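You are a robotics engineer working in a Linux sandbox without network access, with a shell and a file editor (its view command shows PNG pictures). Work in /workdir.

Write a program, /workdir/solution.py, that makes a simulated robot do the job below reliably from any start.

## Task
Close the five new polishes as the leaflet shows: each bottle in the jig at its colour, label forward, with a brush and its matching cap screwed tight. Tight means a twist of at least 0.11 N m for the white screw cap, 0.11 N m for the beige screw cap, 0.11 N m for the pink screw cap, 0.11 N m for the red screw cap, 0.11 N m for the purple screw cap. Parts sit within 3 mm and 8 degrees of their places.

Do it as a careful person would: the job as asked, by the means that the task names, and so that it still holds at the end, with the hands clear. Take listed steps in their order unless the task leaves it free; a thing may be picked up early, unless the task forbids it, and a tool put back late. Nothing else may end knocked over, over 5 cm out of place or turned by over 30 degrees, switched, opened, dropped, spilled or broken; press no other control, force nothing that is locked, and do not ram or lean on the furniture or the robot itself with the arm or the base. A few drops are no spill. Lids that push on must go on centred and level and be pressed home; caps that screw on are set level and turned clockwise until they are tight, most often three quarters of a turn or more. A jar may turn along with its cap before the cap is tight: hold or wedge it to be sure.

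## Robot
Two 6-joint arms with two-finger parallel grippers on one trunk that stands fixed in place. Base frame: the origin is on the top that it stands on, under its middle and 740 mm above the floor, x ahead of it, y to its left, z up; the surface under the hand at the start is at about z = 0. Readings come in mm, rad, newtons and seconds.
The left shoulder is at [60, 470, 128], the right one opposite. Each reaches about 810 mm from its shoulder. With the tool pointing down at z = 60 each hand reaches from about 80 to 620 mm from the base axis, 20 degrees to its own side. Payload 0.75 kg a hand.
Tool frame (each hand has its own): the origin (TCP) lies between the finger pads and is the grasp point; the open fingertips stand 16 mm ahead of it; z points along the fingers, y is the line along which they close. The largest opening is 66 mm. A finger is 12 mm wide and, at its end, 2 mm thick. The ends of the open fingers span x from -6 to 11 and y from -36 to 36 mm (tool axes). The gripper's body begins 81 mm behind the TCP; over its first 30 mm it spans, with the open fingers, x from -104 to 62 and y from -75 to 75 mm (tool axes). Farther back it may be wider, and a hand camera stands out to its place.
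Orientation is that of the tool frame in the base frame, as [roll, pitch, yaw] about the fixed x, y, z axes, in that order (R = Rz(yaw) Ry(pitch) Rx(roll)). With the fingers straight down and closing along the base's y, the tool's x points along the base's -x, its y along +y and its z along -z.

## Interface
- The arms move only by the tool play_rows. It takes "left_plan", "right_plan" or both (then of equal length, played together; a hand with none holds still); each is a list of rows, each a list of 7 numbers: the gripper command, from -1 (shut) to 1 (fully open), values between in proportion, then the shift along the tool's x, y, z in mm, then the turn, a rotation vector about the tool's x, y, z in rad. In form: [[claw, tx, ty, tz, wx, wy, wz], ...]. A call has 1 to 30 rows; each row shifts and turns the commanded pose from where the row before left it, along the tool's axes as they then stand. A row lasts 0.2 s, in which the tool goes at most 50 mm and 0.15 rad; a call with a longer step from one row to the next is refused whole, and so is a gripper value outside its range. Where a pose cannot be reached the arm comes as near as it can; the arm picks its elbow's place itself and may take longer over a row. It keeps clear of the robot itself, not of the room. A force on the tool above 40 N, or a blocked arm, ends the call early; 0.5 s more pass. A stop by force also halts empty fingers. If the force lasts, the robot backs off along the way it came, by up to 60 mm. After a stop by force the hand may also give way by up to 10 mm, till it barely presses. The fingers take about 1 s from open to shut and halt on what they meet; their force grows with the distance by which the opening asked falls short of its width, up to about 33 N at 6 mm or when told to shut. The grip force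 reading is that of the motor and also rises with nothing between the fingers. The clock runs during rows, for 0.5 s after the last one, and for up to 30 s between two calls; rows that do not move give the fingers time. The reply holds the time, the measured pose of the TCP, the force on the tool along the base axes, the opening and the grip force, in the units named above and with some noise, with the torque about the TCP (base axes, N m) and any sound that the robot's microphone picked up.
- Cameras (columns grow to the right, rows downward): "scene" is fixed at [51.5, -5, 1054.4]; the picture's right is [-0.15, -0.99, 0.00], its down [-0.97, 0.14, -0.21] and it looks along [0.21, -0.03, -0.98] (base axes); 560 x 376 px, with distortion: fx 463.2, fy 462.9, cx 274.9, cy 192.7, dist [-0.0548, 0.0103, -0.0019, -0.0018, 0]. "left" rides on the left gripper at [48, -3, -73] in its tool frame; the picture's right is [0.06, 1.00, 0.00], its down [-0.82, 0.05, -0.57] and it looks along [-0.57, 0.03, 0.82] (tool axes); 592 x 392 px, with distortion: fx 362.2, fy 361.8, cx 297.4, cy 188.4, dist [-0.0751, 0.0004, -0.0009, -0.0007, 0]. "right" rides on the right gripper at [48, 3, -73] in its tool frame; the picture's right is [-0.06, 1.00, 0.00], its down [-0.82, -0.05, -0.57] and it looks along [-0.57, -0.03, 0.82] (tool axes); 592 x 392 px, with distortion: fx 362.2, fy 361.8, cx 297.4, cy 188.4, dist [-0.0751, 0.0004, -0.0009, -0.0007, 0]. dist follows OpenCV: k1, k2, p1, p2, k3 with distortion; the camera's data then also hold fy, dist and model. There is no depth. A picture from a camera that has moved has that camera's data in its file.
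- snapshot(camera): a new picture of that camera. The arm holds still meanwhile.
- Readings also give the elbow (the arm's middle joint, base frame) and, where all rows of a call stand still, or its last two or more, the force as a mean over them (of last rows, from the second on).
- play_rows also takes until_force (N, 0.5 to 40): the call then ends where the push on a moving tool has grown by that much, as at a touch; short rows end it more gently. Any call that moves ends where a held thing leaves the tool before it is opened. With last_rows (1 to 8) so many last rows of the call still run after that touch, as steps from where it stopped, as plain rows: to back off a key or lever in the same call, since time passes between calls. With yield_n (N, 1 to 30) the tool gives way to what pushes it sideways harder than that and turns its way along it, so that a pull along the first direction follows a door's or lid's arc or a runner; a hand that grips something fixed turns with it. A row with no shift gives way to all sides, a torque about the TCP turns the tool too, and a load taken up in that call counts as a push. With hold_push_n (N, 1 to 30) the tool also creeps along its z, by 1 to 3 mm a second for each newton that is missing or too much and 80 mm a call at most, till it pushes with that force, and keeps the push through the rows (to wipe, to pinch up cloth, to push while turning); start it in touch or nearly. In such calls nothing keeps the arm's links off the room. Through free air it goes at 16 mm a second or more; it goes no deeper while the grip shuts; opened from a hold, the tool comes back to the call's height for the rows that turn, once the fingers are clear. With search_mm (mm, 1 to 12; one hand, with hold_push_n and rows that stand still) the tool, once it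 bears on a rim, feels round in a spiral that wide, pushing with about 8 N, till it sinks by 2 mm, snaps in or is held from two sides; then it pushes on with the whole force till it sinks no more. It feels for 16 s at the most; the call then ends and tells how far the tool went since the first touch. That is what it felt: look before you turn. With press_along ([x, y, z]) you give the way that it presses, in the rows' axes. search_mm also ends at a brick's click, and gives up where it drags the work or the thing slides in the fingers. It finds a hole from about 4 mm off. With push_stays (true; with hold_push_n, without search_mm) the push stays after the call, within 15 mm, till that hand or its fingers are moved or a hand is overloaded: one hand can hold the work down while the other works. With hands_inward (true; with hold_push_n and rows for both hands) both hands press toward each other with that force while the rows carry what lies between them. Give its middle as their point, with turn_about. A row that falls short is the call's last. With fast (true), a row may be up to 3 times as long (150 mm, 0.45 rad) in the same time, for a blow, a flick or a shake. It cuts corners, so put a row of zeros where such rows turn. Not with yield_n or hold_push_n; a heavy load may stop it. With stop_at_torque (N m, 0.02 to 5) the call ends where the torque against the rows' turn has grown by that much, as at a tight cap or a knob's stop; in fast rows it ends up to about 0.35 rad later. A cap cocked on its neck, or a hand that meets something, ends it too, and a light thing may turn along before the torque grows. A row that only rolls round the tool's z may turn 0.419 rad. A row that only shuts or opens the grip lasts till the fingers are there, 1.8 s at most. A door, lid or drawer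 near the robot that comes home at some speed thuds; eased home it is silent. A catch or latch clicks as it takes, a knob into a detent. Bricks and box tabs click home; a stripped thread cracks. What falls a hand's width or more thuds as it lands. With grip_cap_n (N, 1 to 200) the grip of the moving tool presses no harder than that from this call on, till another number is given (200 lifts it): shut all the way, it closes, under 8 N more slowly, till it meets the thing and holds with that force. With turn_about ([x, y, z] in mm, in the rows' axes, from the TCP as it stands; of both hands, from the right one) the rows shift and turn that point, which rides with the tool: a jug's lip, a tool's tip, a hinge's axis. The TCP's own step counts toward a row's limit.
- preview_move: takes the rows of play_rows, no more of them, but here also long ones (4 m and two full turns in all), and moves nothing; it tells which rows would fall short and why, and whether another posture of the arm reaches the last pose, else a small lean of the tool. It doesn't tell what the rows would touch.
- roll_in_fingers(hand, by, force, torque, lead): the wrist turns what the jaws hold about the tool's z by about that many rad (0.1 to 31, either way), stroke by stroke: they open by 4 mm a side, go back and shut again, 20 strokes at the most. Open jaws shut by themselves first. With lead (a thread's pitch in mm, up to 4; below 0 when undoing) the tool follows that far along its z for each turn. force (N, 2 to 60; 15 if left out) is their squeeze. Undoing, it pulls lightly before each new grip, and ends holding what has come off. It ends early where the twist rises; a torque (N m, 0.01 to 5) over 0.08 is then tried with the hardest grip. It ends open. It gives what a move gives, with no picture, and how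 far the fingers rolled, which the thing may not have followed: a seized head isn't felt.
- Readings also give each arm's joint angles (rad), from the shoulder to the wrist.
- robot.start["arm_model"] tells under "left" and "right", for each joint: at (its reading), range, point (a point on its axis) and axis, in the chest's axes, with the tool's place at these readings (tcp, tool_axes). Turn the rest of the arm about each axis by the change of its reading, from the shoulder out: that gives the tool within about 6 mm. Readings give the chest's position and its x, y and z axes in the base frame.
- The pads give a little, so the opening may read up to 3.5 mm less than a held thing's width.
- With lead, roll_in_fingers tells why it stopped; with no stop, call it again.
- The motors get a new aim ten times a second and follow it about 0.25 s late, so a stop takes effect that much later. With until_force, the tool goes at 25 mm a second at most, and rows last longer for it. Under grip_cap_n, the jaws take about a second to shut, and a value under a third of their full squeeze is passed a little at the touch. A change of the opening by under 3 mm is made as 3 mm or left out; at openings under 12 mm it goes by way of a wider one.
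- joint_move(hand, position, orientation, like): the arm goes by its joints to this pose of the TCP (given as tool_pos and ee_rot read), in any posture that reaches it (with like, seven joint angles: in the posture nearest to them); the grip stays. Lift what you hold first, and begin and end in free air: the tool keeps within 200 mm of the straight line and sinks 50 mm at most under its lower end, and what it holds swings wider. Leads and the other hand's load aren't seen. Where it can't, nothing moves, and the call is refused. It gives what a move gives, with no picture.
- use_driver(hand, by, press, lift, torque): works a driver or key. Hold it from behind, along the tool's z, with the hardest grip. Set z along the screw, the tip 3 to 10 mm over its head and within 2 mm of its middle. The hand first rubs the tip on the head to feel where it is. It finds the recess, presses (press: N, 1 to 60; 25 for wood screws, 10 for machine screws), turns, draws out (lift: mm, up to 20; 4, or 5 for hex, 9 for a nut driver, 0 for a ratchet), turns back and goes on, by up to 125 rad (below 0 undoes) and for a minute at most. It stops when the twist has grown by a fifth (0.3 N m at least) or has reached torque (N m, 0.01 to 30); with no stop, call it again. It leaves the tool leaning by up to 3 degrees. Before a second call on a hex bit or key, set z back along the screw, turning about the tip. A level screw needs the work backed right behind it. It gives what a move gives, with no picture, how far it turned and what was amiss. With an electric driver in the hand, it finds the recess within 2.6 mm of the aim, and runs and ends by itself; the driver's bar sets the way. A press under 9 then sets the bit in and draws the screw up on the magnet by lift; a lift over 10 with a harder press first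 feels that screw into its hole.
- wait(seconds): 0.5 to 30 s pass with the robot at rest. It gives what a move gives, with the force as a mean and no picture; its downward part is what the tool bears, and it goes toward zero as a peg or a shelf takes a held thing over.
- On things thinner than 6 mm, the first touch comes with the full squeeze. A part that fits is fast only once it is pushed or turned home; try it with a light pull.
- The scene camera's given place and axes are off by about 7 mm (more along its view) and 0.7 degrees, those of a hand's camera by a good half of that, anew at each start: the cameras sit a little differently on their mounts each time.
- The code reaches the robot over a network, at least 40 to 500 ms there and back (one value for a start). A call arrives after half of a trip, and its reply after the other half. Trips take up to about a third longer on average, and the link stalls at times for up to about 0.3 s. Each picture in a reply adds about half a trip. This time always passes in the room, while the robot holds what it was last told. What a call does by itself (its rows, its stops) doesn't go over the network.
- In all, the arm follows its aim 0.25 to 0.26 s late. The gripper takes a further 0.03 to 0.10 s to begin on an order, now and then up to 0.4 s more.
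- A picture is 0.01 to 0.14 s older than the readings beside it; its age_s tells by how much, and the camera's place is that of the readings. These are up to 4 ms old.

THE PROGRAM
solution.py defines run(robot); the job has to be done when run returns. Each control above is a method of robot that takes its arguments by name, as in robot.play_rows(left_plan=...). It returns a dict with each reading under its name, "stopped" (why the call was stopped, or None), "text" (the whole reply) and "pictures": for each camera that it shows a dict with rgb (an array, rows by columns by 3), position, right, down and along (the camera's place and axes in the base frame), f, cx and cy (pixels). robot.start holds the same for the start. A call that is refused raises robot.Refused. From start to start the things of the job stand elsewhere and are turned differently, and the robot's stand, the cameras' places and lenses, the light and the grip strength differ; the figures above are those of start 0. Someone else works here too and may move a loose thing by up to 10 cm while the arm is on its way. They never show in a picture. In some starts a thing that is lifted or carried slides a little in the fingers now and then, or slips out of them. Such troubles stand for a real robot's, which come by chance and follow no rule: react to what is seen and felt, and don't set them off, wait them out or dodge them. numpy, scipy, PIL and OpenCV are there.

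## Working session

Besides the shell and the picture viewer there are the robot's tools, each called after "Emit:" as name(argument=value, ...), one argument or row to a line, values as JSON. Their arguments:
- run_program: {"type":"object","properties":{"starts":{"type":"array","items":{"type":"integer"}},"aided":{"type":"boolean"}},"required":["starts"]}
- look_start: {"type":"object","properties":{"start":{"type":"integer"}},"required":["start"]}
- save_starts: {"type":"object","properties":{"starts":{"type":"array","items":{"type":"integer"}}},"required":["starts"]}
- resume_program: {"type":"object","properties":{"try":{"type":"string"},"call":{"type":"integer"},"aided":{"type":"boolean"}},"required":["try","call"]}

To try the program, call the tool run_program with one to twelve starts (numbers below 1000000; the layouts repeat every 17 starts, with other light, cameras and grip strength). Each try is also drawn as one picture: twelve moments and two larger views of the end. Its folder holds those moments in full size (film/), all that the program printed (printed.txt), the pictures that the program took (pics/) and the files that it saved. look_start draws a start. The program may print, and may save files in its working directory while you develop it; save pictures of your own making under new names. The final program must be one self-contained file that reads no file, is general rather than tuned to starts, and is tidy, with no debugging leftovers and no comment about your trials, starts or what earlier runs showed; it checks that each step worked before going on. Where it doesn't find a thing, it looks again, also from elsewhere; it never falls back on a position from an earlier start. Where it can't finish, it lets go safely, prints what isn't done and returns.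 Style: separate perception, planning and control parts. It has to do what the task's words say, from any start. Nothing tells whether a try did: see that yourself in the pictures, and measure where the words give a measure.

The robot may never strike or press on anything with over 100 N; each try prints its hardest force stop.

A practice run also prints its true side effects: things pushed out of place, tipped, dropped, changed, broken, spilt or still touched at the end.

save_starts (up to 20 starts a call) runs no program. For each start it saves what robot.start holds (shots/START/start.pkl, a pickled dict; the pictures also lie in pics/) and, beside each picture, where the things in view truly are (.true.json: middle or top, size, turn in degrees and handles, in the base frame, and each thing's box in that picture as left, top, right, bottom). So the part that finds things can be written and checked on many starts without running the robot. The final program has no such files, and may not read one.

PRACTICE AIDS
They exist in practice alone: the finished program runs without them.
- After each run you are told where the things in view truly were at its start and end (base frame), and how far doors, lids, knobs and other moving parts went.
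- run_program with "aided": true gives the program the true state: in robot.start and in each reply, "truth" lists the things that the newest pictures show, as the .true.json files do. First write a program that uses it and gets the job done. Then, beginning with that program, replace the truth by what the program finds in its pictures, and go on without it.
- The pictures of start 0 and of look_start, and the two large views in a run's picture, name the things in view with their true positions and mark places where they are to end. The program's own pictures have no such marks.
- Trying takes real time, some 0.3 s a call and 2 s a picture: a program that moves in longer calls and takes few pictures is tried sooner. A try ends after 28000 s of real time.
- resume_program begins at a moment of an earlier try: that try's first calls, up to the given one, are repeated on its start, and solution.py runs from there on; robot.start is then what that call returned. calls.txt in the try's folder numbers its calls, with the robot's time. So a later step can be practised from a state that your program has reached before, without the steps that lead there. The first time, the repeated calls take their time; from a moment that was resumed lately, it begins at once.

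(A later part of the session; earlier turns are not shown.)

```bash
cd /workdir; cat dev/src/e_space.py dev/src/f_plan.py dev/src/g_arm.py
```

```text
# ======================================================================================================================
# Planning: room to move
# ======================================================================================================================

def spheres(radius, xs, ys, zs):
    return np.column_stack(grid(xs, ys, zs, [radius]))


def finger_points(opening, side, step=5.0):
    """Points along the four long edges of one finger, in the tool frame, section by section."""
    zs = np.r_[np.arange(FINGER[0, 0], -10, -step), np.arange(-10, FINGER[-1, 0] - 1, -2 * step)]
    x0, x1, inner, outer = (np.interp(-zs, -FINGER[:, 0], FINGER[:, i]) for i in range(1, 5))
    return np.stack([np.c_[x, side * (opening / 2 + y), zs] for x in (x0, x1) for y in (inner, outer)], 1)


def hand_spheres(opening):
    """The gripper as spheres (x, y, z, radius) in the tool frame; the bulky parts carry a safety margin."""
    edges = np.vstack([finger_points(opening, side) for side in (-1, 1)])
    fingers = np.vstack([edges.reshape(-1, 3), ((edges[:, :2] + edges[:, 2:]) / 2).reshape(-1, 3)])
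    return np.vstack([
        np.c_[fingers, np.clip(-0.06 * fingers[:, Z], 0, 3)],
        spheres(19, [-19, 13], np.linspace(-62, 62, 7), [-87]),                # rail
        spheres(14, [32, 48], [0], [-78]),                                     # camera
        spheres(16, [-96], [-14, 14], [-104, -118]),                           # box on the back of the hand
        spheres(18, [-74, -50], [-12, 12], [-120]),
        spheres(48, [0], [0], [-140, -170, -200])])                            # wrist


def box(pose, size, centre=(0, 0, 0), rounding=0.0):
    """An obstacle: a box about a centre in the frame pose, its upright edges rounded."""
    return inverse(pose @ shift(*centre)), np.array(size) / 2 - [rounding, rounding, 0], rounding


def column(x, y, radius, height):
    return box(shift(x, y), (2 * radius, 2 * radius, 2 * height), rounding=radius)


def distance(points, obstacle):
    to_box, half, rounding = obstacle
    excess = np.abs(points @ to_box[:3, :3].T + to_box[:3, 3]) - half
    flat = np.hypot(np.maximum(excess[..., X], 0), np.maximum(excess[..., Y], 0))
    flat += np.minimum(np.maximum(excess[..., X], excess[..., Y]), 0) - rounding
    height = excess[..., Z]
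    return np.hypot(np.maximum(flat, 0), np.maximum(height, 0)) + np.minimum(np.maximum(flat, height), 0)


def clearance(model, tools, body, obstacles, enough=20.0):
    """For each tool pose, the least distance of the body's spheres and the forearm from table and obstacles.

    It is negative for a pose that the arm cannot take.
    """
    q = model.joints(tools)
    result = np.full(len(tools), -99.0)
    reached = joint_room(q) > 0
    if reached.any():
        forearm = spheres(42, [0], [0], np.linspace(0, FOREARM - 40, 6))
        points = np.concatenate([apply(tools[reached], body[:, :3]),
                                 apply(model.links(q[reached])[0], forearm[:, :3])], 1)
        radii = np.r_[body[:, 3], forearm[:, 3]]
        room = np.minimum((points[..., Z] - radii).min(1), enough)
        middle = points.mean(0)
        scatter = np.linalg.norm(points - middle, axis=2).max(0) + radii
        for obstacle in obstacles:
            near = distance(middle, obstacle) < scatter + enough
            if near.any():
                room = np.minimum(room, (distance(points[:, near], obstacle) - radii[near]).min(1))
        result[reached] = room
    return result


def line(start, goal, step):
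    """Poses after start on the straight way to goal."""
    change = gap(goal, start)
    count = int(max(1, np.ceil(np.linalg.norm(change[:3]) / step), np.ceil(np.linalg.norm(change[3:]) / 0.1)))
    return np.array([nudge(start, change * (i + 1) / count) for i in range(count)])


def sweep(model, start, goal, step):
    """Poses after start on the way to goal along which every joint turns evenly."""
    a, b = model.joints(start), model.joints(goal)
    if np.isnan(a + b).any():
        return goal[None]
    fine = model.tool(np.linspace(a, b, 21))
    change = gap(fine[1:], fine[:-1])
    pace = np.maximum(np.linalg.norm(change[:, :3], axis=1) / step, np.linalg.norm(change[:, 3:], axis=1) / 0.12)
    return model.tool(np.linspace(a, b, int(np.ceil(20 * pace.max() + 1e-6)) + 1)[1:])


def route(model, start, goal, body, obstacles, step=35.0):
    """A free way between two tool poses, as low and direct as it can be; None if there is none."""
    def lifted(pose, height, inward):
        back = inward * unit((SHOULDER[model.hand] - pose[:3, 3]) * [1, 1, 0])
        return shift(*back[:2], max(0.0, height - pose[Z, 3])) @ pose

    needed = min(10.0, clearance(model, np.array([start, goal]), body, obstacles).min() - 1)
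    for inward, height in itertools.product((0, 50, 120), (0, 110, 140, 170, 210, 260)):
        def way(pace):
            first, second = lifted(start, height, inward), lifted(goal, height, inward)
            legs = [line(start, first, pace), sweep(model, first, second, pace), line(second, goal, pace)]
            ends = [start, first, second]
            return np.concatenate([leg for leg, end in zip(legs, ends) if not np.allclose(leg[-1], end)] or legs[:1])

        if clearance(model, way(10.0), body, obstacles).min() > max(needed, -20):
            return way(step)
    return None


def viewpoints(model, target, headings, leans, ranges, row=-0.12):
    """Tool poses from which the camera sees the target from a distance, a little above the picture's middle."""
    heading, lean, far = grid(headings, leans, ranges)
    seen = apply(model.lens, far[:, None] * unit(np.array([0, row, 1.0])))
    return shift(*target) @ attitude(heading, lean) @ shift(*-seen.T)


# ======================================================================================================================
# Planning: the scene, grips and moves
# ======================================================================================================================

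TIP, PAD = FINGER[0, 0], 3.2    # z of the fingertips and x of their middle, in the tool frame
LEEWAY = 9.0                    # how much wider than a part the fingers open
STANDOFF = 45.0                 # how far above a grip the hand arrives and leaves
ROBOT = ([column(0, 0, 50, 50), column(0, 0, 40, 100), column(0, 0, 21, 1100)]
         + [column(*SHOULDER[hand][:2], *size) for hand in HANDS for size in ((112, 14), (74, 84), (55, 180))])


class Scene:
    """Where the things are, as far as that is known."""

    def __init__(self):
        self.jig = self.rack = self.leaflet = None
        self.mapped = False
        self.bottles, self.caps = ([Part(kind, colour) for colour in range(5)] for kind in (BOTTLES, CAPS))
        self.brushes = [Part(BRUSHES, WHITE, oriented=True) for _ in range(5)]
        self.no_room = []       # ground that is not bare table

    @property
    def parts(self):
        return self.bottles + self.brushes + self.caps

    def seat(self, kind, pocket):
        """The pose of a part that has been set in its place."""
        return self.jig @ shift(*POCKETS[pocket, :2], kind.seat)

    def furniture(self):
        stand = box(shift(400) @ turn(Z, -np.pi / 2) @ turn(X, np.radians(54)), (700, 340, 200), (0, 170, -100))
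        if self.leaflet is not None:
            stand = box(self.leaflet @ SHEET, (*SHEET_SIZE + [30, 10], 200), (0, 0, -95))
        things = ROBOT + [stand]
        if self.jig is not None:
            things.append(box(self.jig, JIG_SIZE, (0, 0, JIG_SIZE[Z] / 2)))
        if self.rack is not None:
            things.append(box(self.rack, RACK_SIZE, (0, 0, RACK_SIZE[Z] / 2)))
            things.append(box(self.rack, BOARD_SIZE * [1, 1, 2], BOARD_MIDDLE, 10))
        return things

    def bodies(self, *left_out):
        return [box(part.pose, (2 * half, 2 * half, top - foot), (0, 0, (foot + top) / 2), min(half, 4.5 if half == 14 else half))
                for part in self.parts if part.pose is not None and part not in left_out
                for half, foot, top in part.kind.sections]

    def obstacles(self, *left_out):
        """All that a hand must keep clear of; until the parts have been mapped, that is all the space they could fill."""
        unknown = [] if self.mapped else [box(shift(), (1200, 1400, 140))]
        return self.furniture() + self.bodies(*left_out) + unknown

    def is_open_ground(self, point):
        """Whether a part could lie there: on the table, and not in the robot or behind the leaflet's foot."""
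        along, behind, _ = apply(inverse(self.leaflet), point)[0]
        return (point[X] > -60 and abs(point[Y]) < 620 and not (behind > -8 and abs(along) < 260 + behind / 2)
                and min(distance(point, obstacle) for obstacle in ROBOT) > 0)

    def free_spots(self, part, count=6):
        """Well spread places on the bare table with the most room around them."""
        points = np.column_stack(grid(np.arange(90, 400, 20), np.arange(-380, 381, 20), [2.0]))
        room = np.min([distance(points, obstacle) for obstacle in self.obstacles(part) + self.no_room], 0)
        worth = np.minimum(room, 75) - 0.03 * np.abs(points[:, Y]) - 0.03 * np.abs(points[:, X] - 230)
        spots = []
        for i in np.argsort(-worth):
            if room[i] > 32 and self.is_open_ground(points[i]) and all(np.linalg.norm(points[i] - s) > 90 for s in spots):
                spots.append(points[i])
        return spots[:count]


def held_spheres(kind, hold):
    """A held part as spheres in the tool frame."""
    rows = [[0, 0, z, half * (1.25 if half == 14 else 1)] for half, foot, top in kind.sections
            for z in np.linspace(foot + 0.7 * half, top - 0.7 * half, 4)]
    return np.c_[apply(hold, np.array(rows)[:, :3]), np.array(rows)[:, 3]]


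def grips(kind):
    """Tool poses in a part's frame, and how much each is disliked."""
    side, lean, choice = grid(np.arange(4 if kind.square else 1) * np.pi / 2, np.radians(kind.leans), range(len(kind.pinches)))
    height, depth = np.array(kind.pinches)[choice].T
    return shift(z=height) @ attitude(side, lean) @ shift(-PAD, 0, depth - TIP), 0.35 * choice + 0.01 * (lean < 0)


def twins(kind, pose):
    """The poses that come to the same; for a part that lies, only those that let the fingers close about level."""
    if kind.square:
        return pose[None]
    if is_upright(pose):
        return pose @ turn(Z, np.arange(0, 6.28, np.pi / 12))
    return pose @ turn(Z, np.add(*grid([0, np.pi], np.radians([0, -12, 12, -24, 24]))))


def ease(model, tools, kind, obstacles):
    """How easily an arm works at these tool poses and on the way down to them: up to 3, or -inf where it cannot."""
    flat = tools.reshape(-1, 4, 4)
    body = hand_spheres(kind.width + LEEWAY)
    result = np.full(len(flat), -np.inf)
    room = np.min([joint_room(model.joints(shift(z=height) @ flat)) for height in (0, STANDOFF + 10)], 0)
    able = np.flatnonzero((room > 0.07) & (apply(flat, body[-20:, :3])[..., Z].min(1) > 15))
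    low = clearance(model, flat[able], body, obstacles, 4)
    able, low = able[low > 0.8], low[low > 0.8]
    above = np.min([clearance(model, shift(z=height) @ flat[able], body, obstacles, 8) for height in (8, 22, STANDOFF)], 0)
    value = np.minimum(low / 3, 1) + above / 8 + np.minimum(room[able] / 0.3, 1)
    lean = np.arccos(np.clip(-flat[able, Z, Z], -1, 1))
    value -= 0.6 * lean + 1.5 * np.maximum(lean - 0.9, 0) + 1.5 * np.abs(flat[able, Z, Y])
    result[able] = np.where(above > 0.8, value, -np.inf)
    return result.reshape(tools.shape[:-2])


@dataclass
class Move:
    """One hand takes a part with this grip (its pose in the part's frame) and sets it at the goal."""
    model: ArmModel
    part: Part
    grip: np.ndarray
    goal: np.ndarray
    final: bool     # False where the part is only laid down, to be taken anew
    worth: float


class Planner:
    """Finds how a part gets to its goal: in one move or, where no grip suits both ends, by way of the table."""

    def __init__(self, models, scene, part):
        self.models, self.scene, self.part = models, scene, part
        self.grips, self.dislike = grips(part.kind)
        self.obstacles = scene.obstacles(part)
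        lowest = apply(part.pose, part.kind.outline[:, POINT])[:, Z].min()
        if BOARD_TOP / 2 < lowest < 1.5 * BOARD_TOP and part.kind is not CAPS and part.sunk < 0:
            self.obstacles.append(column(*part.middle[:2], 45, BOARD_TOP))
        self.taking = {model: self.rate(model, part.pose) for model in models}

    def rate(self, model, pose, among=None):
        """The ease of each grip (columns) on each twin (rows) of a pose; only grips among the given ones are rated."""
        poses = twins(self.part.kind, pose)
        among = np.ones(len(self.grips), bool) if among is None else among
        result = np.full((len(poses), len(self.grips)), -np.inf)
        result[:, among] = ease(model, poses[:, None] @ self.grips[among], self.part.kind, self.obstacles)
        return result

    def worth(self, first, second):
        first, second = first.max(0), second.max(0)
        return 0.6 * np.minimum(first, second) + 0.2 * (first + second) - self.dislike

    def move(self, goal, final=True):
        """The best single move to the goal, or None."""
        moves = []
        for model, taking in self.taking.items():
            worth = self.worth(taking, self.rate(model, goal, np.isfinite(taking.max(0))))
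            best = np.argmax(worth)
            if np.isfinite(worth[best]):
                twin = twins(self.part.kind, self.part.pose)[np.argmax(taking[:, best])]
                moves.append(Move(model, self.part, inverse(self.part.pose) @ twin @ self.grips[best], goal, final, worth[best]))
        return max(moves, key=lambda move: move.worth, default=None)

    def detour(self, goal):
        """The best move to a place on the table from which another leads to the goal, or None."""
        setting = {model: self.rate(model, goal) for model in self.models}
        best, most = None, -np.inf
        for rest in table_rests(self.scene, self.part):
            onward = max(self.worth(self.rate(model, rest, np.isfinite(there.max(0))), there).max()
                         for model, there in setting.items())
            move = self.move(rest, final=False) if onward > most else None
            if move and min(move.worth, onward) > most:
                best, most = move, min(move.worth, onward)
        return best


def table_rests(scene, part):
    """Poses in which a part may be put down on the bare table."""
    for spot, (tilt, height) in itertools.product(scene.free_spots(part), part.kind.rests[:1 if part.kind.square else 2]):
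        for yaw in np.arange(0, 6.28, np.pi / 6) if tilt or part.kind.square else [0.0]:
            yield shift(*spot[:2], height) @ turn(Z, yaw) @ turn(Y, np.radians(tilt)) @ inverse(part.kind.middle)


def screwing_sweep(model, cap, obstacles):
    """An upright tool pose on the cap and the widest turn of the wrist that is free from there; None if none is."""
    q = model.joints(cap @ shift(z=CAPS.height - 5) @ attitude(0.0, 0.0))
    if np.isnan(q).any():
        return None, 0.0
    angles = np.linspace(-2.8, 2.8, 57)
    tools = model.tool(np.c_[np.tile(q[:5], (len(angles), 1)), angles])
    body = hand_spheres(CAPS.width + LEEWAY + 2)
    free = np.min([clearance(model, shift(z=height) @ tools, body, obstacles) for height in (-7, 0, 25)], 0) > 3
    runs = [list(run) for is_free, run in itertools.groupby(range(len(angles)), lambda i: free[i]) if is_free]
    if not runs:
        return None, 0.0
    run = max(runs, key=len)
    return tools[run[0]], angles[run[-1]] - angles[run[0]]


# ======================================================================================================================
# Control: one arm
# ======================================================================================================================

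class Setback(Exception):
    """A step did not go as planned; the job looks again and tries anew."""


class Arm:
    """Moves one hand to true poses, making up for the play in its joints."""

    SLACK = np.array([0.0022, 0.010, 0.006, 0.002, 0.002, 0.002])    # how far a joint trails its aim
    STIR = np.array([0.001, 0.004, 0.0025, 0.003, 0.004, 0.004])     # smaller steps are not worth a reversal

    def __init__(self, robot, hand):
        self.robot, self.hand, self.reply = robot, hand, robot.start
        self.model = ArmModel(hand, inverse(self.read_pose()) @ camera_pose(robot.start["pictures"][hand]))
        self.aim = self.q
        self.width = self.opening

    def read_pose(self):
        axes = Rotation.from_euler("xyz", self.reply[self.hand + "_ee_rot"]).as_matrix()
        return make_pose(axes, self.reply[self.hand + "_tool_pos"])

    @property
    def q(self):
        return backward(self.hand, self.read_pose())

    @property
    def pose(self):
        return self.model.tool(self.q)

    @property
    def opening(self):
        return self.reply[self.hand + "_opening"]

    def play(self, steps, rest=0, **options):
        """Play rows (shift and turn in the tool's axes) and some still ones; return why they stopped, if they did."""
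        claw = float(np.clip(self.width / 33 - 1, -1, 1))
        rows = [[claw, *map(float, step)] for step in list(steps) + [np.zeros(6)] * rest]
        for first in range(0, len(rows), 30):
            self.reply = self.robot.play_rows(**{self.hand + "_plan": rows[first:first + 30]}, **options)
            if self.reply["stopped"]:
                self.aim = self.q
                break
        return self.reply["stopped"]

    def follow(self, path, rest=1, free=True):
        """Go through true tool poses. In free air, whatever error is left is taken for an offset of the joints."""
        before = self.q
        lag = self.aim - before
        aims = [self.aim]
        for q in self.model.joints(np.asarray(path)):
            if np.isnan(q).any():
                raise Setback("a pose is out of reach")
            moves = np.abs(q - before) > self.STIR
            lag = np.where(moves, np.sign(q - before) * self.SLACK, lag)
            before = np.where(moves, q, before)
            aims.append(q + lag)
        self.command(aims, rest)
        if free:
            self.aim = self.q + np.clip(self.aim - self.q, -self.SLACK, self.SLACK)

    def command(self, aims, rest):
        poses = forward(self.hand, np.array(aims))[1]
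        steps = gap(inverse(poses[:-1]) @ poses[1:], np.eye(4))
        parts = np.ceil(np.maximum(np.linalg.norm(steps[:, :3], axis=1) / 49, np.linalg.norm(steps[:, 3:], axis=1) / 0.148))
        if parts.max() > 1:
            finer = [np.linspace(a, b, int(max(n, 1)) + 1)[1:] for a, b, n in zip(aims, aims[1:], parts)]
            return self.command([aims[0], *np.vstack(finer)], rest)
        self.aim = aims[-1]
        stopped = self.play(steps, rest)
        if stopped:
            raise Setback(f"the {self.hand} arm was stopped: {stopped}")

    def settle(self, goal, point=(0, 0, 0), across=0.5, along=1.5):
        """Bring a point of the tool to where it is in the goal pose, correcting by the readings; return what is left."""
        self.follow(line(self.pose, goal, 12), rest=2)
        trail=[]
        for tries in range(7):
            miss = (apply(goal, point) - apply(self.pose, point))[0]
            trail.append((round(float(np.hypot(*miss[:2])),1),round(float(miss[Z]),1)))
            if tries == 6 or np.hypot(*miss[:2]) < across * (1 + tries / 5) and abs(miss[Z]) < along * (1 + tries / 10):
                say('   settle',trail,np.degrees(gap(goal,self.pose)[3:]))
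                return miss
            self.follow([shift(*-0.2 * miss[:2], -miss[Z] * (abs(miss[Z]) < along)) @ goal], rest=2)

    def relax(self):
        """Stop pressing on whatever the hand touches."""
        self.command([self.aim, self.q], rest=2)

    def rise(self, height):
        """Go straight up, as far as the arm reaches."""
        path = line(self.pose, shift(z=height) @ self.pose, 10)
        reached = np.cumprod(joint_room(self.model.joints(path)) > -0.05).astype(bool)
        if reached.any():
            self.follow(path[reached], rest=2)

    def jaws(self, width):
        if abs(width - self.width) > 0.5:
            self.width = width
            self.play([], rest=4)

    def snap(self):
        return View(self.robot.snapshot(camera=self.hand)["pictures"][self.hand], self.model, self.opening)

    @property
    def twist(self):
        """The torque in N m that the wrist exerts about the tool's axis."""
        return -float(np.dot(self.reply[self.hand + "_moment"], self.read_pose()[:3, Z]))

    def roll(self, angle, step, lead=0.0, rest=0, **options):
        """Turn about the tool's axis alone, advancing by the lead for each turn."""
        count = max(1, int(np.ceil(abs(angle) / step)))
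        row = np.array([0, 0, lead / (2 * np.pi), 0, 0, 1]) * angle / count
        self.aim = self.aim + [0, 0, 0, 0, 0, angle]
        return self.play([row] * count, rest, **options)
```

```bash
cd /workdir; cat dev/src/h_watch.py
```

```text
# ======================================================================================================================
# Control: moving about and looking
# ======================================================================================================================

SEEN = {BOTTLES: 0.6, BRUSHES: 0.55, CAPS: 0.7}     # the likeness from which a part counts as seen
OVER_ALL = box(shift(), (1200, 1400, 124))          # the space that loose parts may fill


class Robot:
    """Both arms, of which one works while the other waits at its side."""

    def __init__(self, robot, scene):
        self.scene = scene
        self.arms = [Arm(robot, hand) for hand in HANDS]
        self.waiting = set()

    def arm_of(self, model):
        return next(arm for arm in self.arms if arm.model is model)

    def nearest_first(self, point):
        return sorted(self.arms, key=lambda arm: np.linalg.norm(point[:2] - SHOULDER[arm.hand][:2]))

    def go(self, arm, goal, load=None, left_out=()):
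        """Move a hand through free air; False if there is no free way."""
        body = np.vstack([hand_spheres(max(arm.opening, arm.width))] + ([] if load is None else [load]))
        path = route(arm.model, arm.pose, goal, body, self.scene.obstacles(*left_out))
        if path is None:
            say('   no route',arm.hand,arm.pose[:3,3],goal[:3,3])
            return False
        self.waiting.discard(arm)
        arm.follow(path, rest=3)
        return True

    def park(self, arm):
        if arm not in self.waiting:
            if not self.go(arm, shift(270, 0.95 * SHOULDER[arm.hand][Y], 220) @ attitude(0, 0)):
                raise Setback(f"the {arm.hand} arm finds no way to its side")
            self.waiting.add(arm)

    def make_way(self, arm):
        for other in self.arms:
            if other is not arm:
                self.park(other)

    def usable(self, arm, tools):
        """Which of these poses an open hand may take to look from."""
        obstacles = self.scene.obstacles() + [OVER_ALL]
        return ((joint_room(arm.model.joints(tools)) > 0.12)
                & (clearance(arm.model, tools, hand_spheres(66), obstacles) > 12))

    def look_from(self, arm, tools):
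        """A picture from the first of these poses that the arm can get to, or None."""
        for tool in tools[self.usable(arm, tools)][:3]:
            self.make_way(arm)
            if self.go(arm, tool):
                arm.jaws(66)
                return arm.snap()
        return None

    def overview(self, point, arm=None, far=300):
        """A picture of the table around a point, or None."""
        for arm in [arm] if arm else self.nearest_first(point):
            outward = bearing(point - SHOULDER[arm.hand])
            view = self.look_from(arm, viewpoints(arm.model, point, outward + np.array([0, 0.6, -0.6, 1.5, -1.5]),
                                                  np.radians([-20, -10, 0, -30, 15]), [far, far - 50]))
            if view:
                return view
        return None


class Watch:
    """Keeps the scene true to the table by looking with the hand cameras."""

    SURVEY = ((330, 400), (330, 240), (330, 80), (110, 80), (110, 240), (200, 390))
    WIDER = ((220, 0), (420, 0), (220, 160), (450, 320), (400, 520), (20, 160), (20, 300), (240, 540))
    # Views of the jig: how far along it, the heading against the way from the shoulder, the lean (degrees), the range.
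    CALIBRATION = ((-70, -70, -15, 200), (70, -70, 15, 240), (0, -35, 35, 220), (0, 0, -25, 300), (-70, 0, 0, 190),
                   (70, 10, -10, 190), (0, 35, 25, 260), (70, 70, -15, 200), (-70, 70, 15, 220), (0, 130, 0, 220))

    def __init__(self, robot, scene):
        self.robot, self.scene = robot, scene
        self.sightings = []

    def sweep(self, places):
        """Pictures of these places, mirrored for the right arm."""
        views = [self.robot.overview(np.array([x, np.sign(SHOULDER[arm.hand][Y]) * y, 0.0]), arm)
                 for arm in self.robot.arms for x, y in places]
        return [view for view in views if view]

    def sight_jig(self, view):
        """Improve the calibration by a view, if the jig shows in it."""
        view.update()
        fit = find_jig(view, self.scene.jig)
        if fit:
            self.sightings.append((view, inverse(view.pose) @ fit.pose, fit.information))
            self.scene.jig, misfits = calibrate(self.sightings, fit.pose if self.scene.jig is None else self.scene.jig)
            say('  jig',view.model.hand,round(fit.quality,2),misfits[-1].round(1))

    def calibrate(self):
        for arm in self.robot.arms:
            side = np.sign(SHOULDER[arm.hand][Y])
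            for along, heading, lean, far in self.CALIBRATION:
                target = apply(self.scene.jig, [along, 0, JIG_SIZE[Z]])[0]
                headings = bearing(target - SHOULDER[arm.hand]) + side * np.radians(heading) * np.array([1, 0.6])
                view = self.robot.look_from(arm, viewpoints(arm.model, target, headings,
                                                            np.radians([lean, lean / 2, 0, 15, 30]), [far, far + 40]))
                if view:
                    self.sight_jig(view)
                    yield view
        while True:
            self.scene.jig, misfits = calibrate(self.sightings, self.scene.jig)
            if misfits.max() < 5:
                break
            say('  outlier',misfits.max())
            self.sightings.pop(np.argmax(misfits))
        say('CAL',{a.hand:a.model.errors.tolist() for a in self.robot.arms})
        if any(sum(view.model is arm.model for view, _, _ in self.sightings) < 5 for arm in self.robot.arms):
            raise Setback("the jig was not seen often enough to calibrate the arms")

    def map_scene(self):
        """Survey the table, calibrate both arms on the jig, and find all things."""
        scene, views = self.scene, []
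        for places in (self.SURVEY, self.WIDER):
            views += self.sweep(places)
            for view in views:
                self.sight_jig(view)
            if scene.jig is not None:
                break
        else:
            raise Setback("the jig was not found")
        for view in views:
            view.update()
        scene.leaflet = find_leaflet(views)
        views += list(self.calibrate())
        for view in views:
            view.update()
        scene.leaflet, scene.rack = find_leaflet(views), find_rack(views)
        if scene.leaflet is None or scene.rack is None:
            views += self.sweep(self.WIDER)
            scene.leaflet, scene.rack = find_leaflet(views), find_rack(views)
        if scene.leaflet is None or scene.rack is None:
            raise Setback("the leaflet or the brush rack was not found")
        for brush, hole in zip(scene.brushes, HOLES):
            brush.pose, brush.sunk = scene.rack @ shift(*hole), BRUSHES.entry
        for pair in zip(scene.bottles, scene.caps):
            self.recognise(views, pair)
        self.sightings.clear()
        for part in scene.parts:
            if part.pose is None:
                self.search(part, required=False)
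        scene.no_room = [column(*part.middle[:2], 60, BOARD_TOP) for part in scene.bottles if part.pose is not None]
        scene.mapped = True
        say('MAP jig',scene.jig[:2,3],np.degrees(bearing(scene.jig[:3,X])),'leaflet',scene.leaflet[:2,3],'rack',scene.rack[:2,3])

    def recognise(self, views, parts):
        """Look for parts of one colour in these views, wherever no other part is known to be."""
        others = [other.middle for other in self.scene.parts if other.pose is not None and other not in parts]
        spots = [spot for spot in colour_spots(views, parts[0].colour) if self.scene.is_open_ground(spot)]
        options = []
        for part in parts:
            fits = [(pose, like) for pose, like in (fit_part(views, part, spot) for spot in spots) if like > SEEN[part.kind]]
            options.append([(None, 0.0)] + [(pose, like) for pose, like in fits if all(
                np.linalg.norm((pose @ part.kind.middle)[:3, 3] - other) > 18 for other in others)])

        def worth(choice):
            middles = [(pose @ part.kind.middle)[:3, 3] for part, (pose, _) in zip(parts, choice) if pose is not None]
            apart = all(np.linalg.norm(a - b) > 18 for a, b in itertools.combinations(middles, 2))
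            return apart * sum(like for _, like in choice)

        for part, (pose, like) in zip(parts, max(itertools.product(*options), key=worth)):
            if pose is not None:
                part.pose, part.sunk, part.views, part.oriented = pose, -1.0, [], False
                say('  found',part,part.middle,round(like,2))
        return all(part.pose is not None for part in parts)

    def search(self, part, required=True):
        """Look for a part around where it was last seen, then all over the table."""
        near = [] if part.last is None else [part.last + [x, y, 0] for x, y in ((0, 0), (90, 0), (-90, 0), (0, 90), (0, -90))]
        everywhere = [np.array([x, side * y, 0.0]) for x, y in self.SURVEY + self.WIDER for side in (1, -1)]
        if part.last is not None:
            everywhere.sort(key=lambda point: np.linalg.norm(point - part.last))
        for point in near + everywhere:
            view = self.robot.overview(point * [1, 1, 0], far=260)
            if view and self.recognise([view], [part]):
                return
        if required:
            raise Setback(f"the {part} was not found")

    def lose(self, part):
        if part.pose is not None:
            say('  LOST',part,part.middle)
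            part.last = part.middle
        part.pose, part.views, part.pocket, part.sunk, part.oriented = None, [], None, -1.0, False

    def follow_up(self, part, view):
        """Add a view to what is known of a loose part. False if the part is not where it was thought to be."""
        views = best_views(part.views, part.middle, 3) + [view]
        if len(part.views) >= 2 or part.sunk > 0:
            pose, _ = refit(views, part, part.pose)
        else:
            pose, _ = fit_part(views, part, part.middle)
        alone, like = (None, 0.0) if pose is None else refit([view], part, pose, slide=1.5)
        say('  follow',part,len(part.views),None if pose is None else (gap(pose@part.kind.middle,part.pose@part.kind.middle)[:3],gap(alone,pose)*[1,1,1,57,57,57]),round(like,2))
        if like < SEEN[part.kind] or np.linalg.norm(gap(alone @ part.kind.middle, pose @ part.kind.middle)[:3]) > 2.5:
            return False
        part.pose = pose
        part.views.append(view)
        if part.kind is BRUSHES:
            part.oriented = True
        elif not part.oriented or len(part.views) <= 2:
            evidence = face_evidence(part, part.views, self.blinds(part))
            part.pose = telling_faces(part)[np.argmax(evidence)][0]
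            part.oriented = np.diff(np.sort(evidence)[-2:])[0] > 1.35
            say('  evidence',part,evidence,part.oriented)
        return True

    def blinds(self, part):
        """What may hide a part from a camera."""
        return self.scene.furniture() + self.scene.bodies(part)

    def observe(self, view, target):
        """Follow the target and the loose parts around it in a new view. False if one of them has been moved."""
        in_place = True
        for part in self.scene.parts:
            if part.pose is None or part.pocket is not None or part.kind is BRUSHES and part is not target:
                continue
            top = apply(part.pose, [0, 0, 0.6 * part.kind.height])
            plain = (view.shows(apply(part.pose, part.outline[:, POINT])).mean() > 0.9 and view.scale(part.middle) > 1.1
                     and unhidden(view.eye, top + circle(9, 0, 6), self.blinds(part)))
            if (part is target or plain) and not self.follow_up(part, view):
                if part is target or cover(view, part, part.pose)[1] < 0.2:
                    in_place = False
                    self.lose(part)
                    self.recognise([view], [part])
        return in_place

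    def close_view(self, part):
        """A picture of a part from where it tells most that is not yet known, or None."""
        blinds, faces = self.blinds(part), []
        if not part.oriented and part.kind is not BRUSHES:
            evidence = face_evidence(part, part.views, blinds)
            faces = [face for (_, face), known in zip(telling_faces(part), evidence) if known > -1.4]
        earlier = [unit(view.eye - part.middle) for view in part.views]
        top = apply(part.pose, [0, 0, (max(part.sunk, 0) + part.kind.height) / 2])[0]
        for arm in self.robot.nearest_first(top):
            tools = viewpoints(arm.model, top, np.arange(0, 6.28, np.pi / 8), np.radians([-25, -10, 5, 20, 30]), [165, 190, 220])
            tools = tools[self.robot.usable(arm, tools)]
            eyes = (tools @ arm.model.lens)[:, :3, 3]
            worth = [sum(legibility(part, eye, face, blinds) for face in faces)
                     + min([1.0] + [np.linalg.norm(unit(eye - top) - way) / 0.7 for way in earlier])
                     + 2.0 * unhidden(eye, top + circle(7, 0, 4), blinds) - np.linalg.norm(eye - top) / 150 for eye in eyes]
            effort = np.abs(arm.model.joints(tools) - arm.q).max(1)
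            view = self.robot.look_from(arm, tools[np.argsort(0.06 * effort - np.array(worth))])
            if view:
                return view
        return None

    def study(self, part):
        """Look at a loose part until its pose, and which way round it is, are sure."""
        for _ in range(9):
            if part.pose is None:
                self.search(part)
            if part.oriented and len(part.views) >= 2:
                return
            view = self.close_view(part)
            if view is None:
                break
            self.observe(view, part)
        part.views = []
        raise Setback(f"the {part} could not be made out")
```

```bash
cd /workdir; cat dev/src/i_hands.py dev/src/j_job.py dev/src/devlog.py 2>/dev/null || cat dev/devlog.py; cat dev/lib.py dev/build.sh
```

```text
# ======================================================================================================================
# Control: taking, setting and screwing
# ======================================================================================================================

def receiver(kind, pocket):
    """The outline, in the jig's frame, of what takes a part of this kind at a pocket."""
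    def placed(outline, sunk, seat):
        return outline[outline[:, Z] > sunk] + np.r_[POCKETS[pocket, :2], seat, np.zeros(10)]

    if kind is BOTTLES:
        return JIG
    neck = placed(BOTTLE, 30, BOTTLES.seat)
    return neck if kind is BRUSHES else np.vstack([neck, placed(BRUSH, BRUSHES.entry, BRUSHES.seat)])


class Handling:
    """What the hands do with the parts."""

    def __init__(self, robot, watch, scene):
        self.robot, self.watch, self.scene = robot, watch, scene
        self.arm = self.part = self.hold = None     # the working arm, what it holds, and that part's pose in the tool

    def has_grip(self, arm, kind):
        return -3.8 < arm.opening - kind.width < 1.5

    def take(self, move):
        part, kind, arm = move.part, move.part.kind, self.robot.arm_of(move.model)
        self.robot.make_way(arm)
        self.arm = arm
        if not self.robot.go(arm, shift(z=STANDOFF) @ part.pose @ move.grip):
            raise Setback(f"there is no free way to the {part}")
        arm.jaws(kind.width + LEEWAY)
        for height in (STANDOFF, 24):
            if height < STANDOFF:
                arm.settle(shift(z=height) @ part.pose @ move.grip, across=1.0, along=3.0)
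            before = part.pose
            if not self.watch.observe(arm.snap(), part) or np.abs(gap(part.pose, before)[3:]).max() > 0.4:
                raise Setback(f"something was moved near the {part}")
        goal, pinch = part.pose @ move.grip, (PAD, 0, TIP - 5)
        arm.settle(shift(z=7) @ goal, pinch, across=0.7, along=3.0)
        miss = arm.settle(goal, pinch, across=0.7, along=1.2)
        if np.linalg.norm(miss) > 3:
            raise Setback(f"the hand does not get down to the {part}")
        arm.jaws(0)
        say('  gripped',part,arm.opening,gap(arm.pose,goal)*[1,1,1,57,57,57])
        if not self.has_grip(arm, kind):
            arm.jaws(kind.width + LEEWAY)
            part.views = []
            raise Setback(f"the fingers missed the {part}")
        at_pinch = shift(z=kind.pinches[0][0])
        planned, found = inverse(move.grip) @ at_pinch, inverse(arm.pose) @ part.pose @ at_pinch
        self.part, self.hold = part, nudge(planned, gap(found, planned) * [1, 0, 1, 0, 1, 0]) @ inverse(at_pinch)
        depth = max(part.sunk, 0)
        self.watch.lose(part)
        self.check_hold(arm.snap())
        arm.rise(max(depth + 14, 30))
        self.check_hold(arm.snap())

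    def check_hold(self, view):
        """Make sure that the part is still in the fingers, and see how it sits there."""
        part = self.part
        if not self.has_grip(self.arm, part.kind):
            raise Setback(f"the {part} slipped out of the fingers")
        hold, like = fit_held(view, part, self.hold)
        at=shift(z=part.kind.pinches[0][0])
        say('  HOLD',part,gap(hold@at,self.hold@at)*[1,1,1,57,57,57],round(like,2),self.hold[:3].ravel().round(4).tolist())
        view.hide(silhouette(view, part, view.tool @ hold))
        return hold

    def aim(self, view, goal, pocket):
        """The goal as the picture shows it."""
        if pocket is None:
            return goal
        fit = fit_outline([view], receiver(self.part.kind, pocket), self.scene.jig,
                          trust([1.0, 1.0, 0.4, 0.02, 0.02, 0.02]), (5, 3, 2, 1.3))
        say('  AIM',gap(fit.pose,self.scene.jig)[:3],round(fit.quality,2),round(fit.shown,2))
        if fit.quality < 0.35:
            return goal
        return shift(*gap(fit.pose, self.scene.jig)[:2]) @ goal

    def set(self, goal, pocket):
        """Set the held part at the goal: in its place at a pocket or, with none, on the table."""
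        arm, part, kind = self.arm, self.part, self.part.kind
        entry = 0.0 if pocket is None else kind.entry
        goals = twins(kind, goal)
        worth = ease(arm.model, goals @ inverse(self.hold), kind, self.scene.obstacles())
        goal, high = goals[np.argmax(worth)], max(STANDOFF, entry + 14)
        if not np.isfinite(worth.max()) or not self.robot.go(arm, shift(z=high) @ goal @ inverse(self.hold),
                                                             held_spheres(kind, self.hold)):
            raise Setback(f"there is no free way for the {part}")
        for height in (entry + 12, entry + 4, entry + 4):
            view = arm.snap()
            hold = self.check_hold(view)
            target = self.aim(view, goal, pocket)
            tool, foot = target @ inverse(hold), hold[:3, 3]
            miss = (target[:3, 3] - apply(arm.pose, foot)[0])
            say('  over',height,miss)
            if np.hypot(*miss[:2]) < 0.6 and -miss[Z] < entry + 7:
                break
            arm.settle(shift(z=height) @ tool, foot, across=0.4, along=2.0)
        for height in np.linspace(entry + 4, -1.5, int(np.ceil((entry + 5.5) / 7)) + 1)[1:]:
            arm.follow(line(arm.pose, shift(z=height) @ tool, 4), rest=2, free=False)
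            miss = apply(arm.pose, foot)[0] - target[:3, 3]
            say('  down',round(height,1),miss,arm.reply[arm.hand+'_force'])
            if miss[Z] > max(height, 0) + 4:
                arm.relax()
                arm.rise(entry + 12 - miss[Z])
                raise Setback(f"the {part} does not go in")
        arm.relax()
        arm.jaws(kind.width + LEEWAY)
        part.pose, part.pocket, part.oriented = goal, pocket, pocket is not None
        part.sunk = -1.0 if pocket is None or kind is CAPS else entry
        self.part = None
        arm.rise(STANDOFF)
        if pocket is not None:
            self.check_seat(part, arm.snap())

    def check_seat(self, part, view):
        pose, like = refit([view], part, part.pose, slide=2.0, tilt=3.0)
        at=shift(z=(max(part.sunk,0)+part.kind.height)/2)
        say('  SEAT',part,gap(pose@at,part.pose@at)*[1,1,1,57,57,57],round(like,2))

    def screw(self, cap):
        """Turn a cap that has been set on its bottle until it is tight."""
        seat = self.scene.seat(CAPS, cap.pocket)
        sweeps = [(arm, *screwing_sweep(arm.model, seat, self.scene.obstacles(cap))) for arm in self.robot.nearest_first(seat[:3, 3])]
        arm, start, span = max(sweeps, key=lambda sweep: sweep[2] + 0.3 * (sweep[0] is self.arm and sweep[2] > 0
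                                                                          and sweep[0].model.joints(sweep[1])[2] > 0.7))
        if span < 0.5:
            raise Setback(f"no hand can turn the {cap}")
        self.robot.make_way(arm)
        self.arm = arm
        if not self.robot.go(arm, shift(z=STANDOFF) @ start):
            raise Setback(f"there is no free way to the {cap}")
        arm.jaws(CAPS.width + LEEWAY + 2)
        self.check_seat(cap, arm.snap())
        turned, pinch = 0.0, (0, 0, TIP - 5)
        arm.settle(shift(z=22) @ start, pinch, across=0.8, along=3.0)
        while turned < 3.2 * 2 * np.pi:
            sunk = min(turned * THREAD_PITCH / (2 * np.pi), CAPS.seat - TIGHT_SEAT)
            arm.settle(shift(z=-sunk) @ start, pinch, across=0.6, along=3.0)
            arm.jaws(0)
            if not self.has_grip(arm, CAPS):
                raise Setback(f"the fingers missed the {cap}")
            begin = arm.q[5]
            stopped = arm.roll(span, 0.12, THREAD_PITCH, stop_at_torque=0.1)
            say('  stroke',arm.hand,round(arm.q[5]-begin,2),arm.pose[:3,3]-start[:3,3],arm.twist,arm.reply[arm.hand+'_force'],arm.opening,stopped)
            while stopped and arm.twist < 0.19 and arm.q[5] < begin + span + 0.15:
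                arm.roll(0.04, 0.04, THREAD_PITCH, rest=2)
                say('   creep',round(arm.q[5]-begin,2),round(arm.twist,3))
            turned += arm.q[5] - begin
            cap.tight = arm.twist >= 0.19
            arm.aim = arm.q
            arm.jaws(CAPS.width + LEEWAY + 2)
            if cap.tight:
                break
            arm.roll(begin - arm.q[5], 0.4, rest=1)
        say('  SCREWED',cap,cap.tight,round(turned/6.283,2))
        cap.pose = shift(z=TIGHT_SEAT - CAPS.seat) @ seat
        arm.rise(STANDOFF)
        self.check_seat(cap, arm.snap())
        if not cap.tight:
            raise Setback(f"the {cap} does not get tight")

    def recover(self):
        """After a setback, get the working hand clear."""
        arm, part = self.arm, self.part
        if arm is None:
            return
        if part is not None and not self.has_grip(arm, part.kind):
            part.last, self.part = arm.pose[:3, 3], None
        if self.part is None and arm.width < 1:
            arm.jaws(arm.opening + LEEWAY + 2)
        if arm.pose[Z, 3] < 125:
            arm.rise(125 - arm.pose[Z, 3])


# ======================================================================================================================
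# The job
# ======================================================================================================================

class Job:
    """The leaflet's steps in their order: all bottles, all brushes, then the caps."""

    TRIES = 8

    def __init__(self, robot):
        self.scene = Scene()
        self.robot = Robot(robot, self.scene)
        self.watch = Watch(self.robot, self.scene)
        self.handling = Handling(self.robot, self.watch, self.scene)
        self.models = [arm.model for arm in self.robot.arms]

    def plan(self, parts, pocket):
        """The best next move that brings one of these parts to the pocket."""
        goal = self.scene.seat(parts[0].kind, pocket)
        planners = [Planner(self.models, self.scene, part) for part in parts if part.pose is not None]
        moves = [move for move in (planner.move(goal) for planner in planners) if move]
        if not any(move.worth > 1.85 for move in moves):
            moves += [move for move in (planner.detour(goal) for planner in planners[:1]) if move]
        if not moves:
            raise Setback(f"no hand can bring the {parts[0]} to its place")
        return max(moves, key=lambda move: move.worth - 0.5 * (not move.final))

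    def bring(self, parts, pocket):
        """One move of one of these parts toward the pocket."""
        handling = self.handling
        if handling.part is None:
            part = parts[0] if len(parts) == 1 or any(part.pose is None for part in parts) else self.plan(parts, pocket).part
            self.watch.study(part)
            self.move = self.plan([part], pocket)
            say('MOVE',part,pocket,self.move.model.hand,np.degrees(np.arccos(-self.move.grip[Z,Z])).round(),np.degrees(np.arccos(-(part.pose@self.move.grip)[Z,Z])).round(),self.move.final,round(self.move.worth,1),part.middle)
            handling.take(self.move)
        handling.set(self.move.goal, pocket if self.move.final else None)

    def persist(self, step, done):
        for _ in range(self.TRIES):
            if done():
                return
            try:
                step()
            except Setback as setback:
                print("trying again:", setback)
                say('SETBACK',setback)
                self.handling.recover()
        if not done():
            raise Setback("too many setbacks")

    def pockets(self, hand):
        """The pockets, those far from this arm first."""
        return sorted(range(5), key=lambda i: -np.linalg.norm(self.scene.seat(BOTTLES, i)[:2, 3] - SHOULDER[hand][:2]))

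    def work(self):
        scene = self.scene
        self.watch.map_scene()
        for pocket in self.pockets("left"):
            bottle = scene.bottles[pocket]
            self.persist(lambda: self.bring([bottle], pocket), lambda: bottle.pocket is not None)
        for pocket in self.pockets("right"):
            self.persist(lambda: self.bring([brush for brush in scene.brushes if brush.pocket is None], pocket),
                         lambda: any(brush.pocket == pocket for brush in scene.brushes))
        for pocket in self.pockets("right"):
            cap = scene.caps[pocket]
            self.persist(lambda: self.bring([cap], pocket) if cap.pocket is None else self.handling.screw(cap), lambda: cap.tight)


def run(robot):
    job = Job(robot)
    try:
        job.work()
    except Setback as setback:
        print("not finished:", setback)
        say('GIVE UP',setback)
    for arm in job.robot.arms:
        job.robot.park(arm)


import pickle as _pk, time as _tm
_LOG=[]; _OUT=open('out.txt','w')
np.set_printoptions(precision=2,suppress=True,linewidth=200,legacy='1.25')
def say(*a): print(f'[{len(_LOG)-1}]',*a,file=_OUT,flush=True)
def _slim(r):
    r=dict(r); r['pictures']={c:{**p,'rgb':cv2.imencode('.png',p['rgb'])[1]} for c,p in r.get('pictures',{}).items()}; return r
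class _Spy:
    def __init__(s,r): s.r=r; s.start=r.start; s.Refused=r.Refused; _LOG.append(('start',{},_slim(r.start)))
    def __getattr__(s,n):
        f=getattr(s.r,n)
        def g(**k):
            r=f(**k); _LOG.append((n,k,_slim(r)))
            if r.get('stopped') or 'sound' in r.get('text',''): say('   !!',r.get('stopped'),[l for l in r['text'].split('\n') if 'sound' in l])
            return r
        return g
_run=run
def run(robot):
    t=_tm.process_time()
    try: _run(_Spy(robot))
    except Exception:
        import traceback; say(traceback.format_exc()); raise
    finally:
        import resource; say('cpu',_tm.process_time()-t,'MB',resource.getrusage(0).ru_maxrss//1024); _pk.dump(_LOG,open('log.pkl','wb'))
import glob,pickle,os,sys,time
_src=''.join(open(f).read() for f in sorted(glob.glob('/workdir/dev/src/[a-z]_*.py')) if 'shapes0' not in f)
exec(compile(_src,'sol','exec'))
open('/tmp/sol','w').write(_src)
from mont import mont
np.set_printoptions(precision=2,suppress=True,linewidth=200)
RUNS=['012_start0','012_start15']+[f'013_start{s}' for s in (1,2,4,5,7,9,11,12,13,14,16)]
def rpose(r,h): return make_pose(Rotation.from_euler('xyz',r[h+'_ee_rot']).as_matrix(),r[h+'_tool_pos'])
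def load(run,cal=True):
    L=pickle.load(open(f'/workdir/runs/{run}/log.pkl','rb')); s=L[0][2]
    M={h:ArmModel(h,inverse(rpose(s,h))@camera_pose(s['pictures'][h])) for h in HANDS}; V=[]; truth={}
    if cal and os.path.exists(f'/workdir/dev/cal/{run}.pkl'):
        for h,e in pickle.load(open(f'/workdir/dev/cal/{run}.pkl','rb')).items(): M[h].set_errors(e)
    for i,(n,k,r) in enumerate(L):
        if 'left_tool_pos' in r: last=r
        for t in r.get('truth',[]): truth[t['name']+(str(t['centre']) if 'brush' in t['name'] else '')]=t
        if n=='snapshot':
            for h,p in r['pictures'].items():
                if h!='scene': v=View(p,M[h],last[h+'_opening']); v.tag=r.get('tag'); v.truth=r.get('truth'); v.call=i; V.append(v)
    return M,V,truth
def tpose(t,z=None): return shift(t['centre'][0],t['centre'][1],t['foot_top_z'][0] if z is None else z)@turn(Z,np.radians(t['yaw']))
def crop(v,p,half,size=260,outline=None,pose=None,gamma=1,col=(0,255,0)):
    c=v.project(np.array(p,float)); s=size/(2*half*v.scale(np.array(p,float)))
    A=np.array([[s,0,size/2-s*c[0]],[0,s,size/2-s*c[1]]]); im=cv2.warpAffine(v.picture['rgb'][...,::-1],A,(size,size),flags=cv2.INTER_CUBIC)
    if gamma!=1: im=(255*(im/255.)**gamma).astype(np.uint8)
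    if outline is not None:
        S=outline[facing(outline,apply(inverse(pose),v.pose[:3,3])[0])]
        for u in v.project(apply(pose,S[:,POINT]))*s+A[:,2]: cv2.circle(im,tuple(np.round(u).astype(int)),0 if size<400 else 1,col,-1)
    return im
cd /workdir/dev; cat src/[a-z]_*.py devlog.py > ../solution.py; python -m pyflakes ../solution.py 2>/dev/null; python -c "compile(open('/workdir/solution.py').read(),'s','exec')"; wc -l ../solution.py
```

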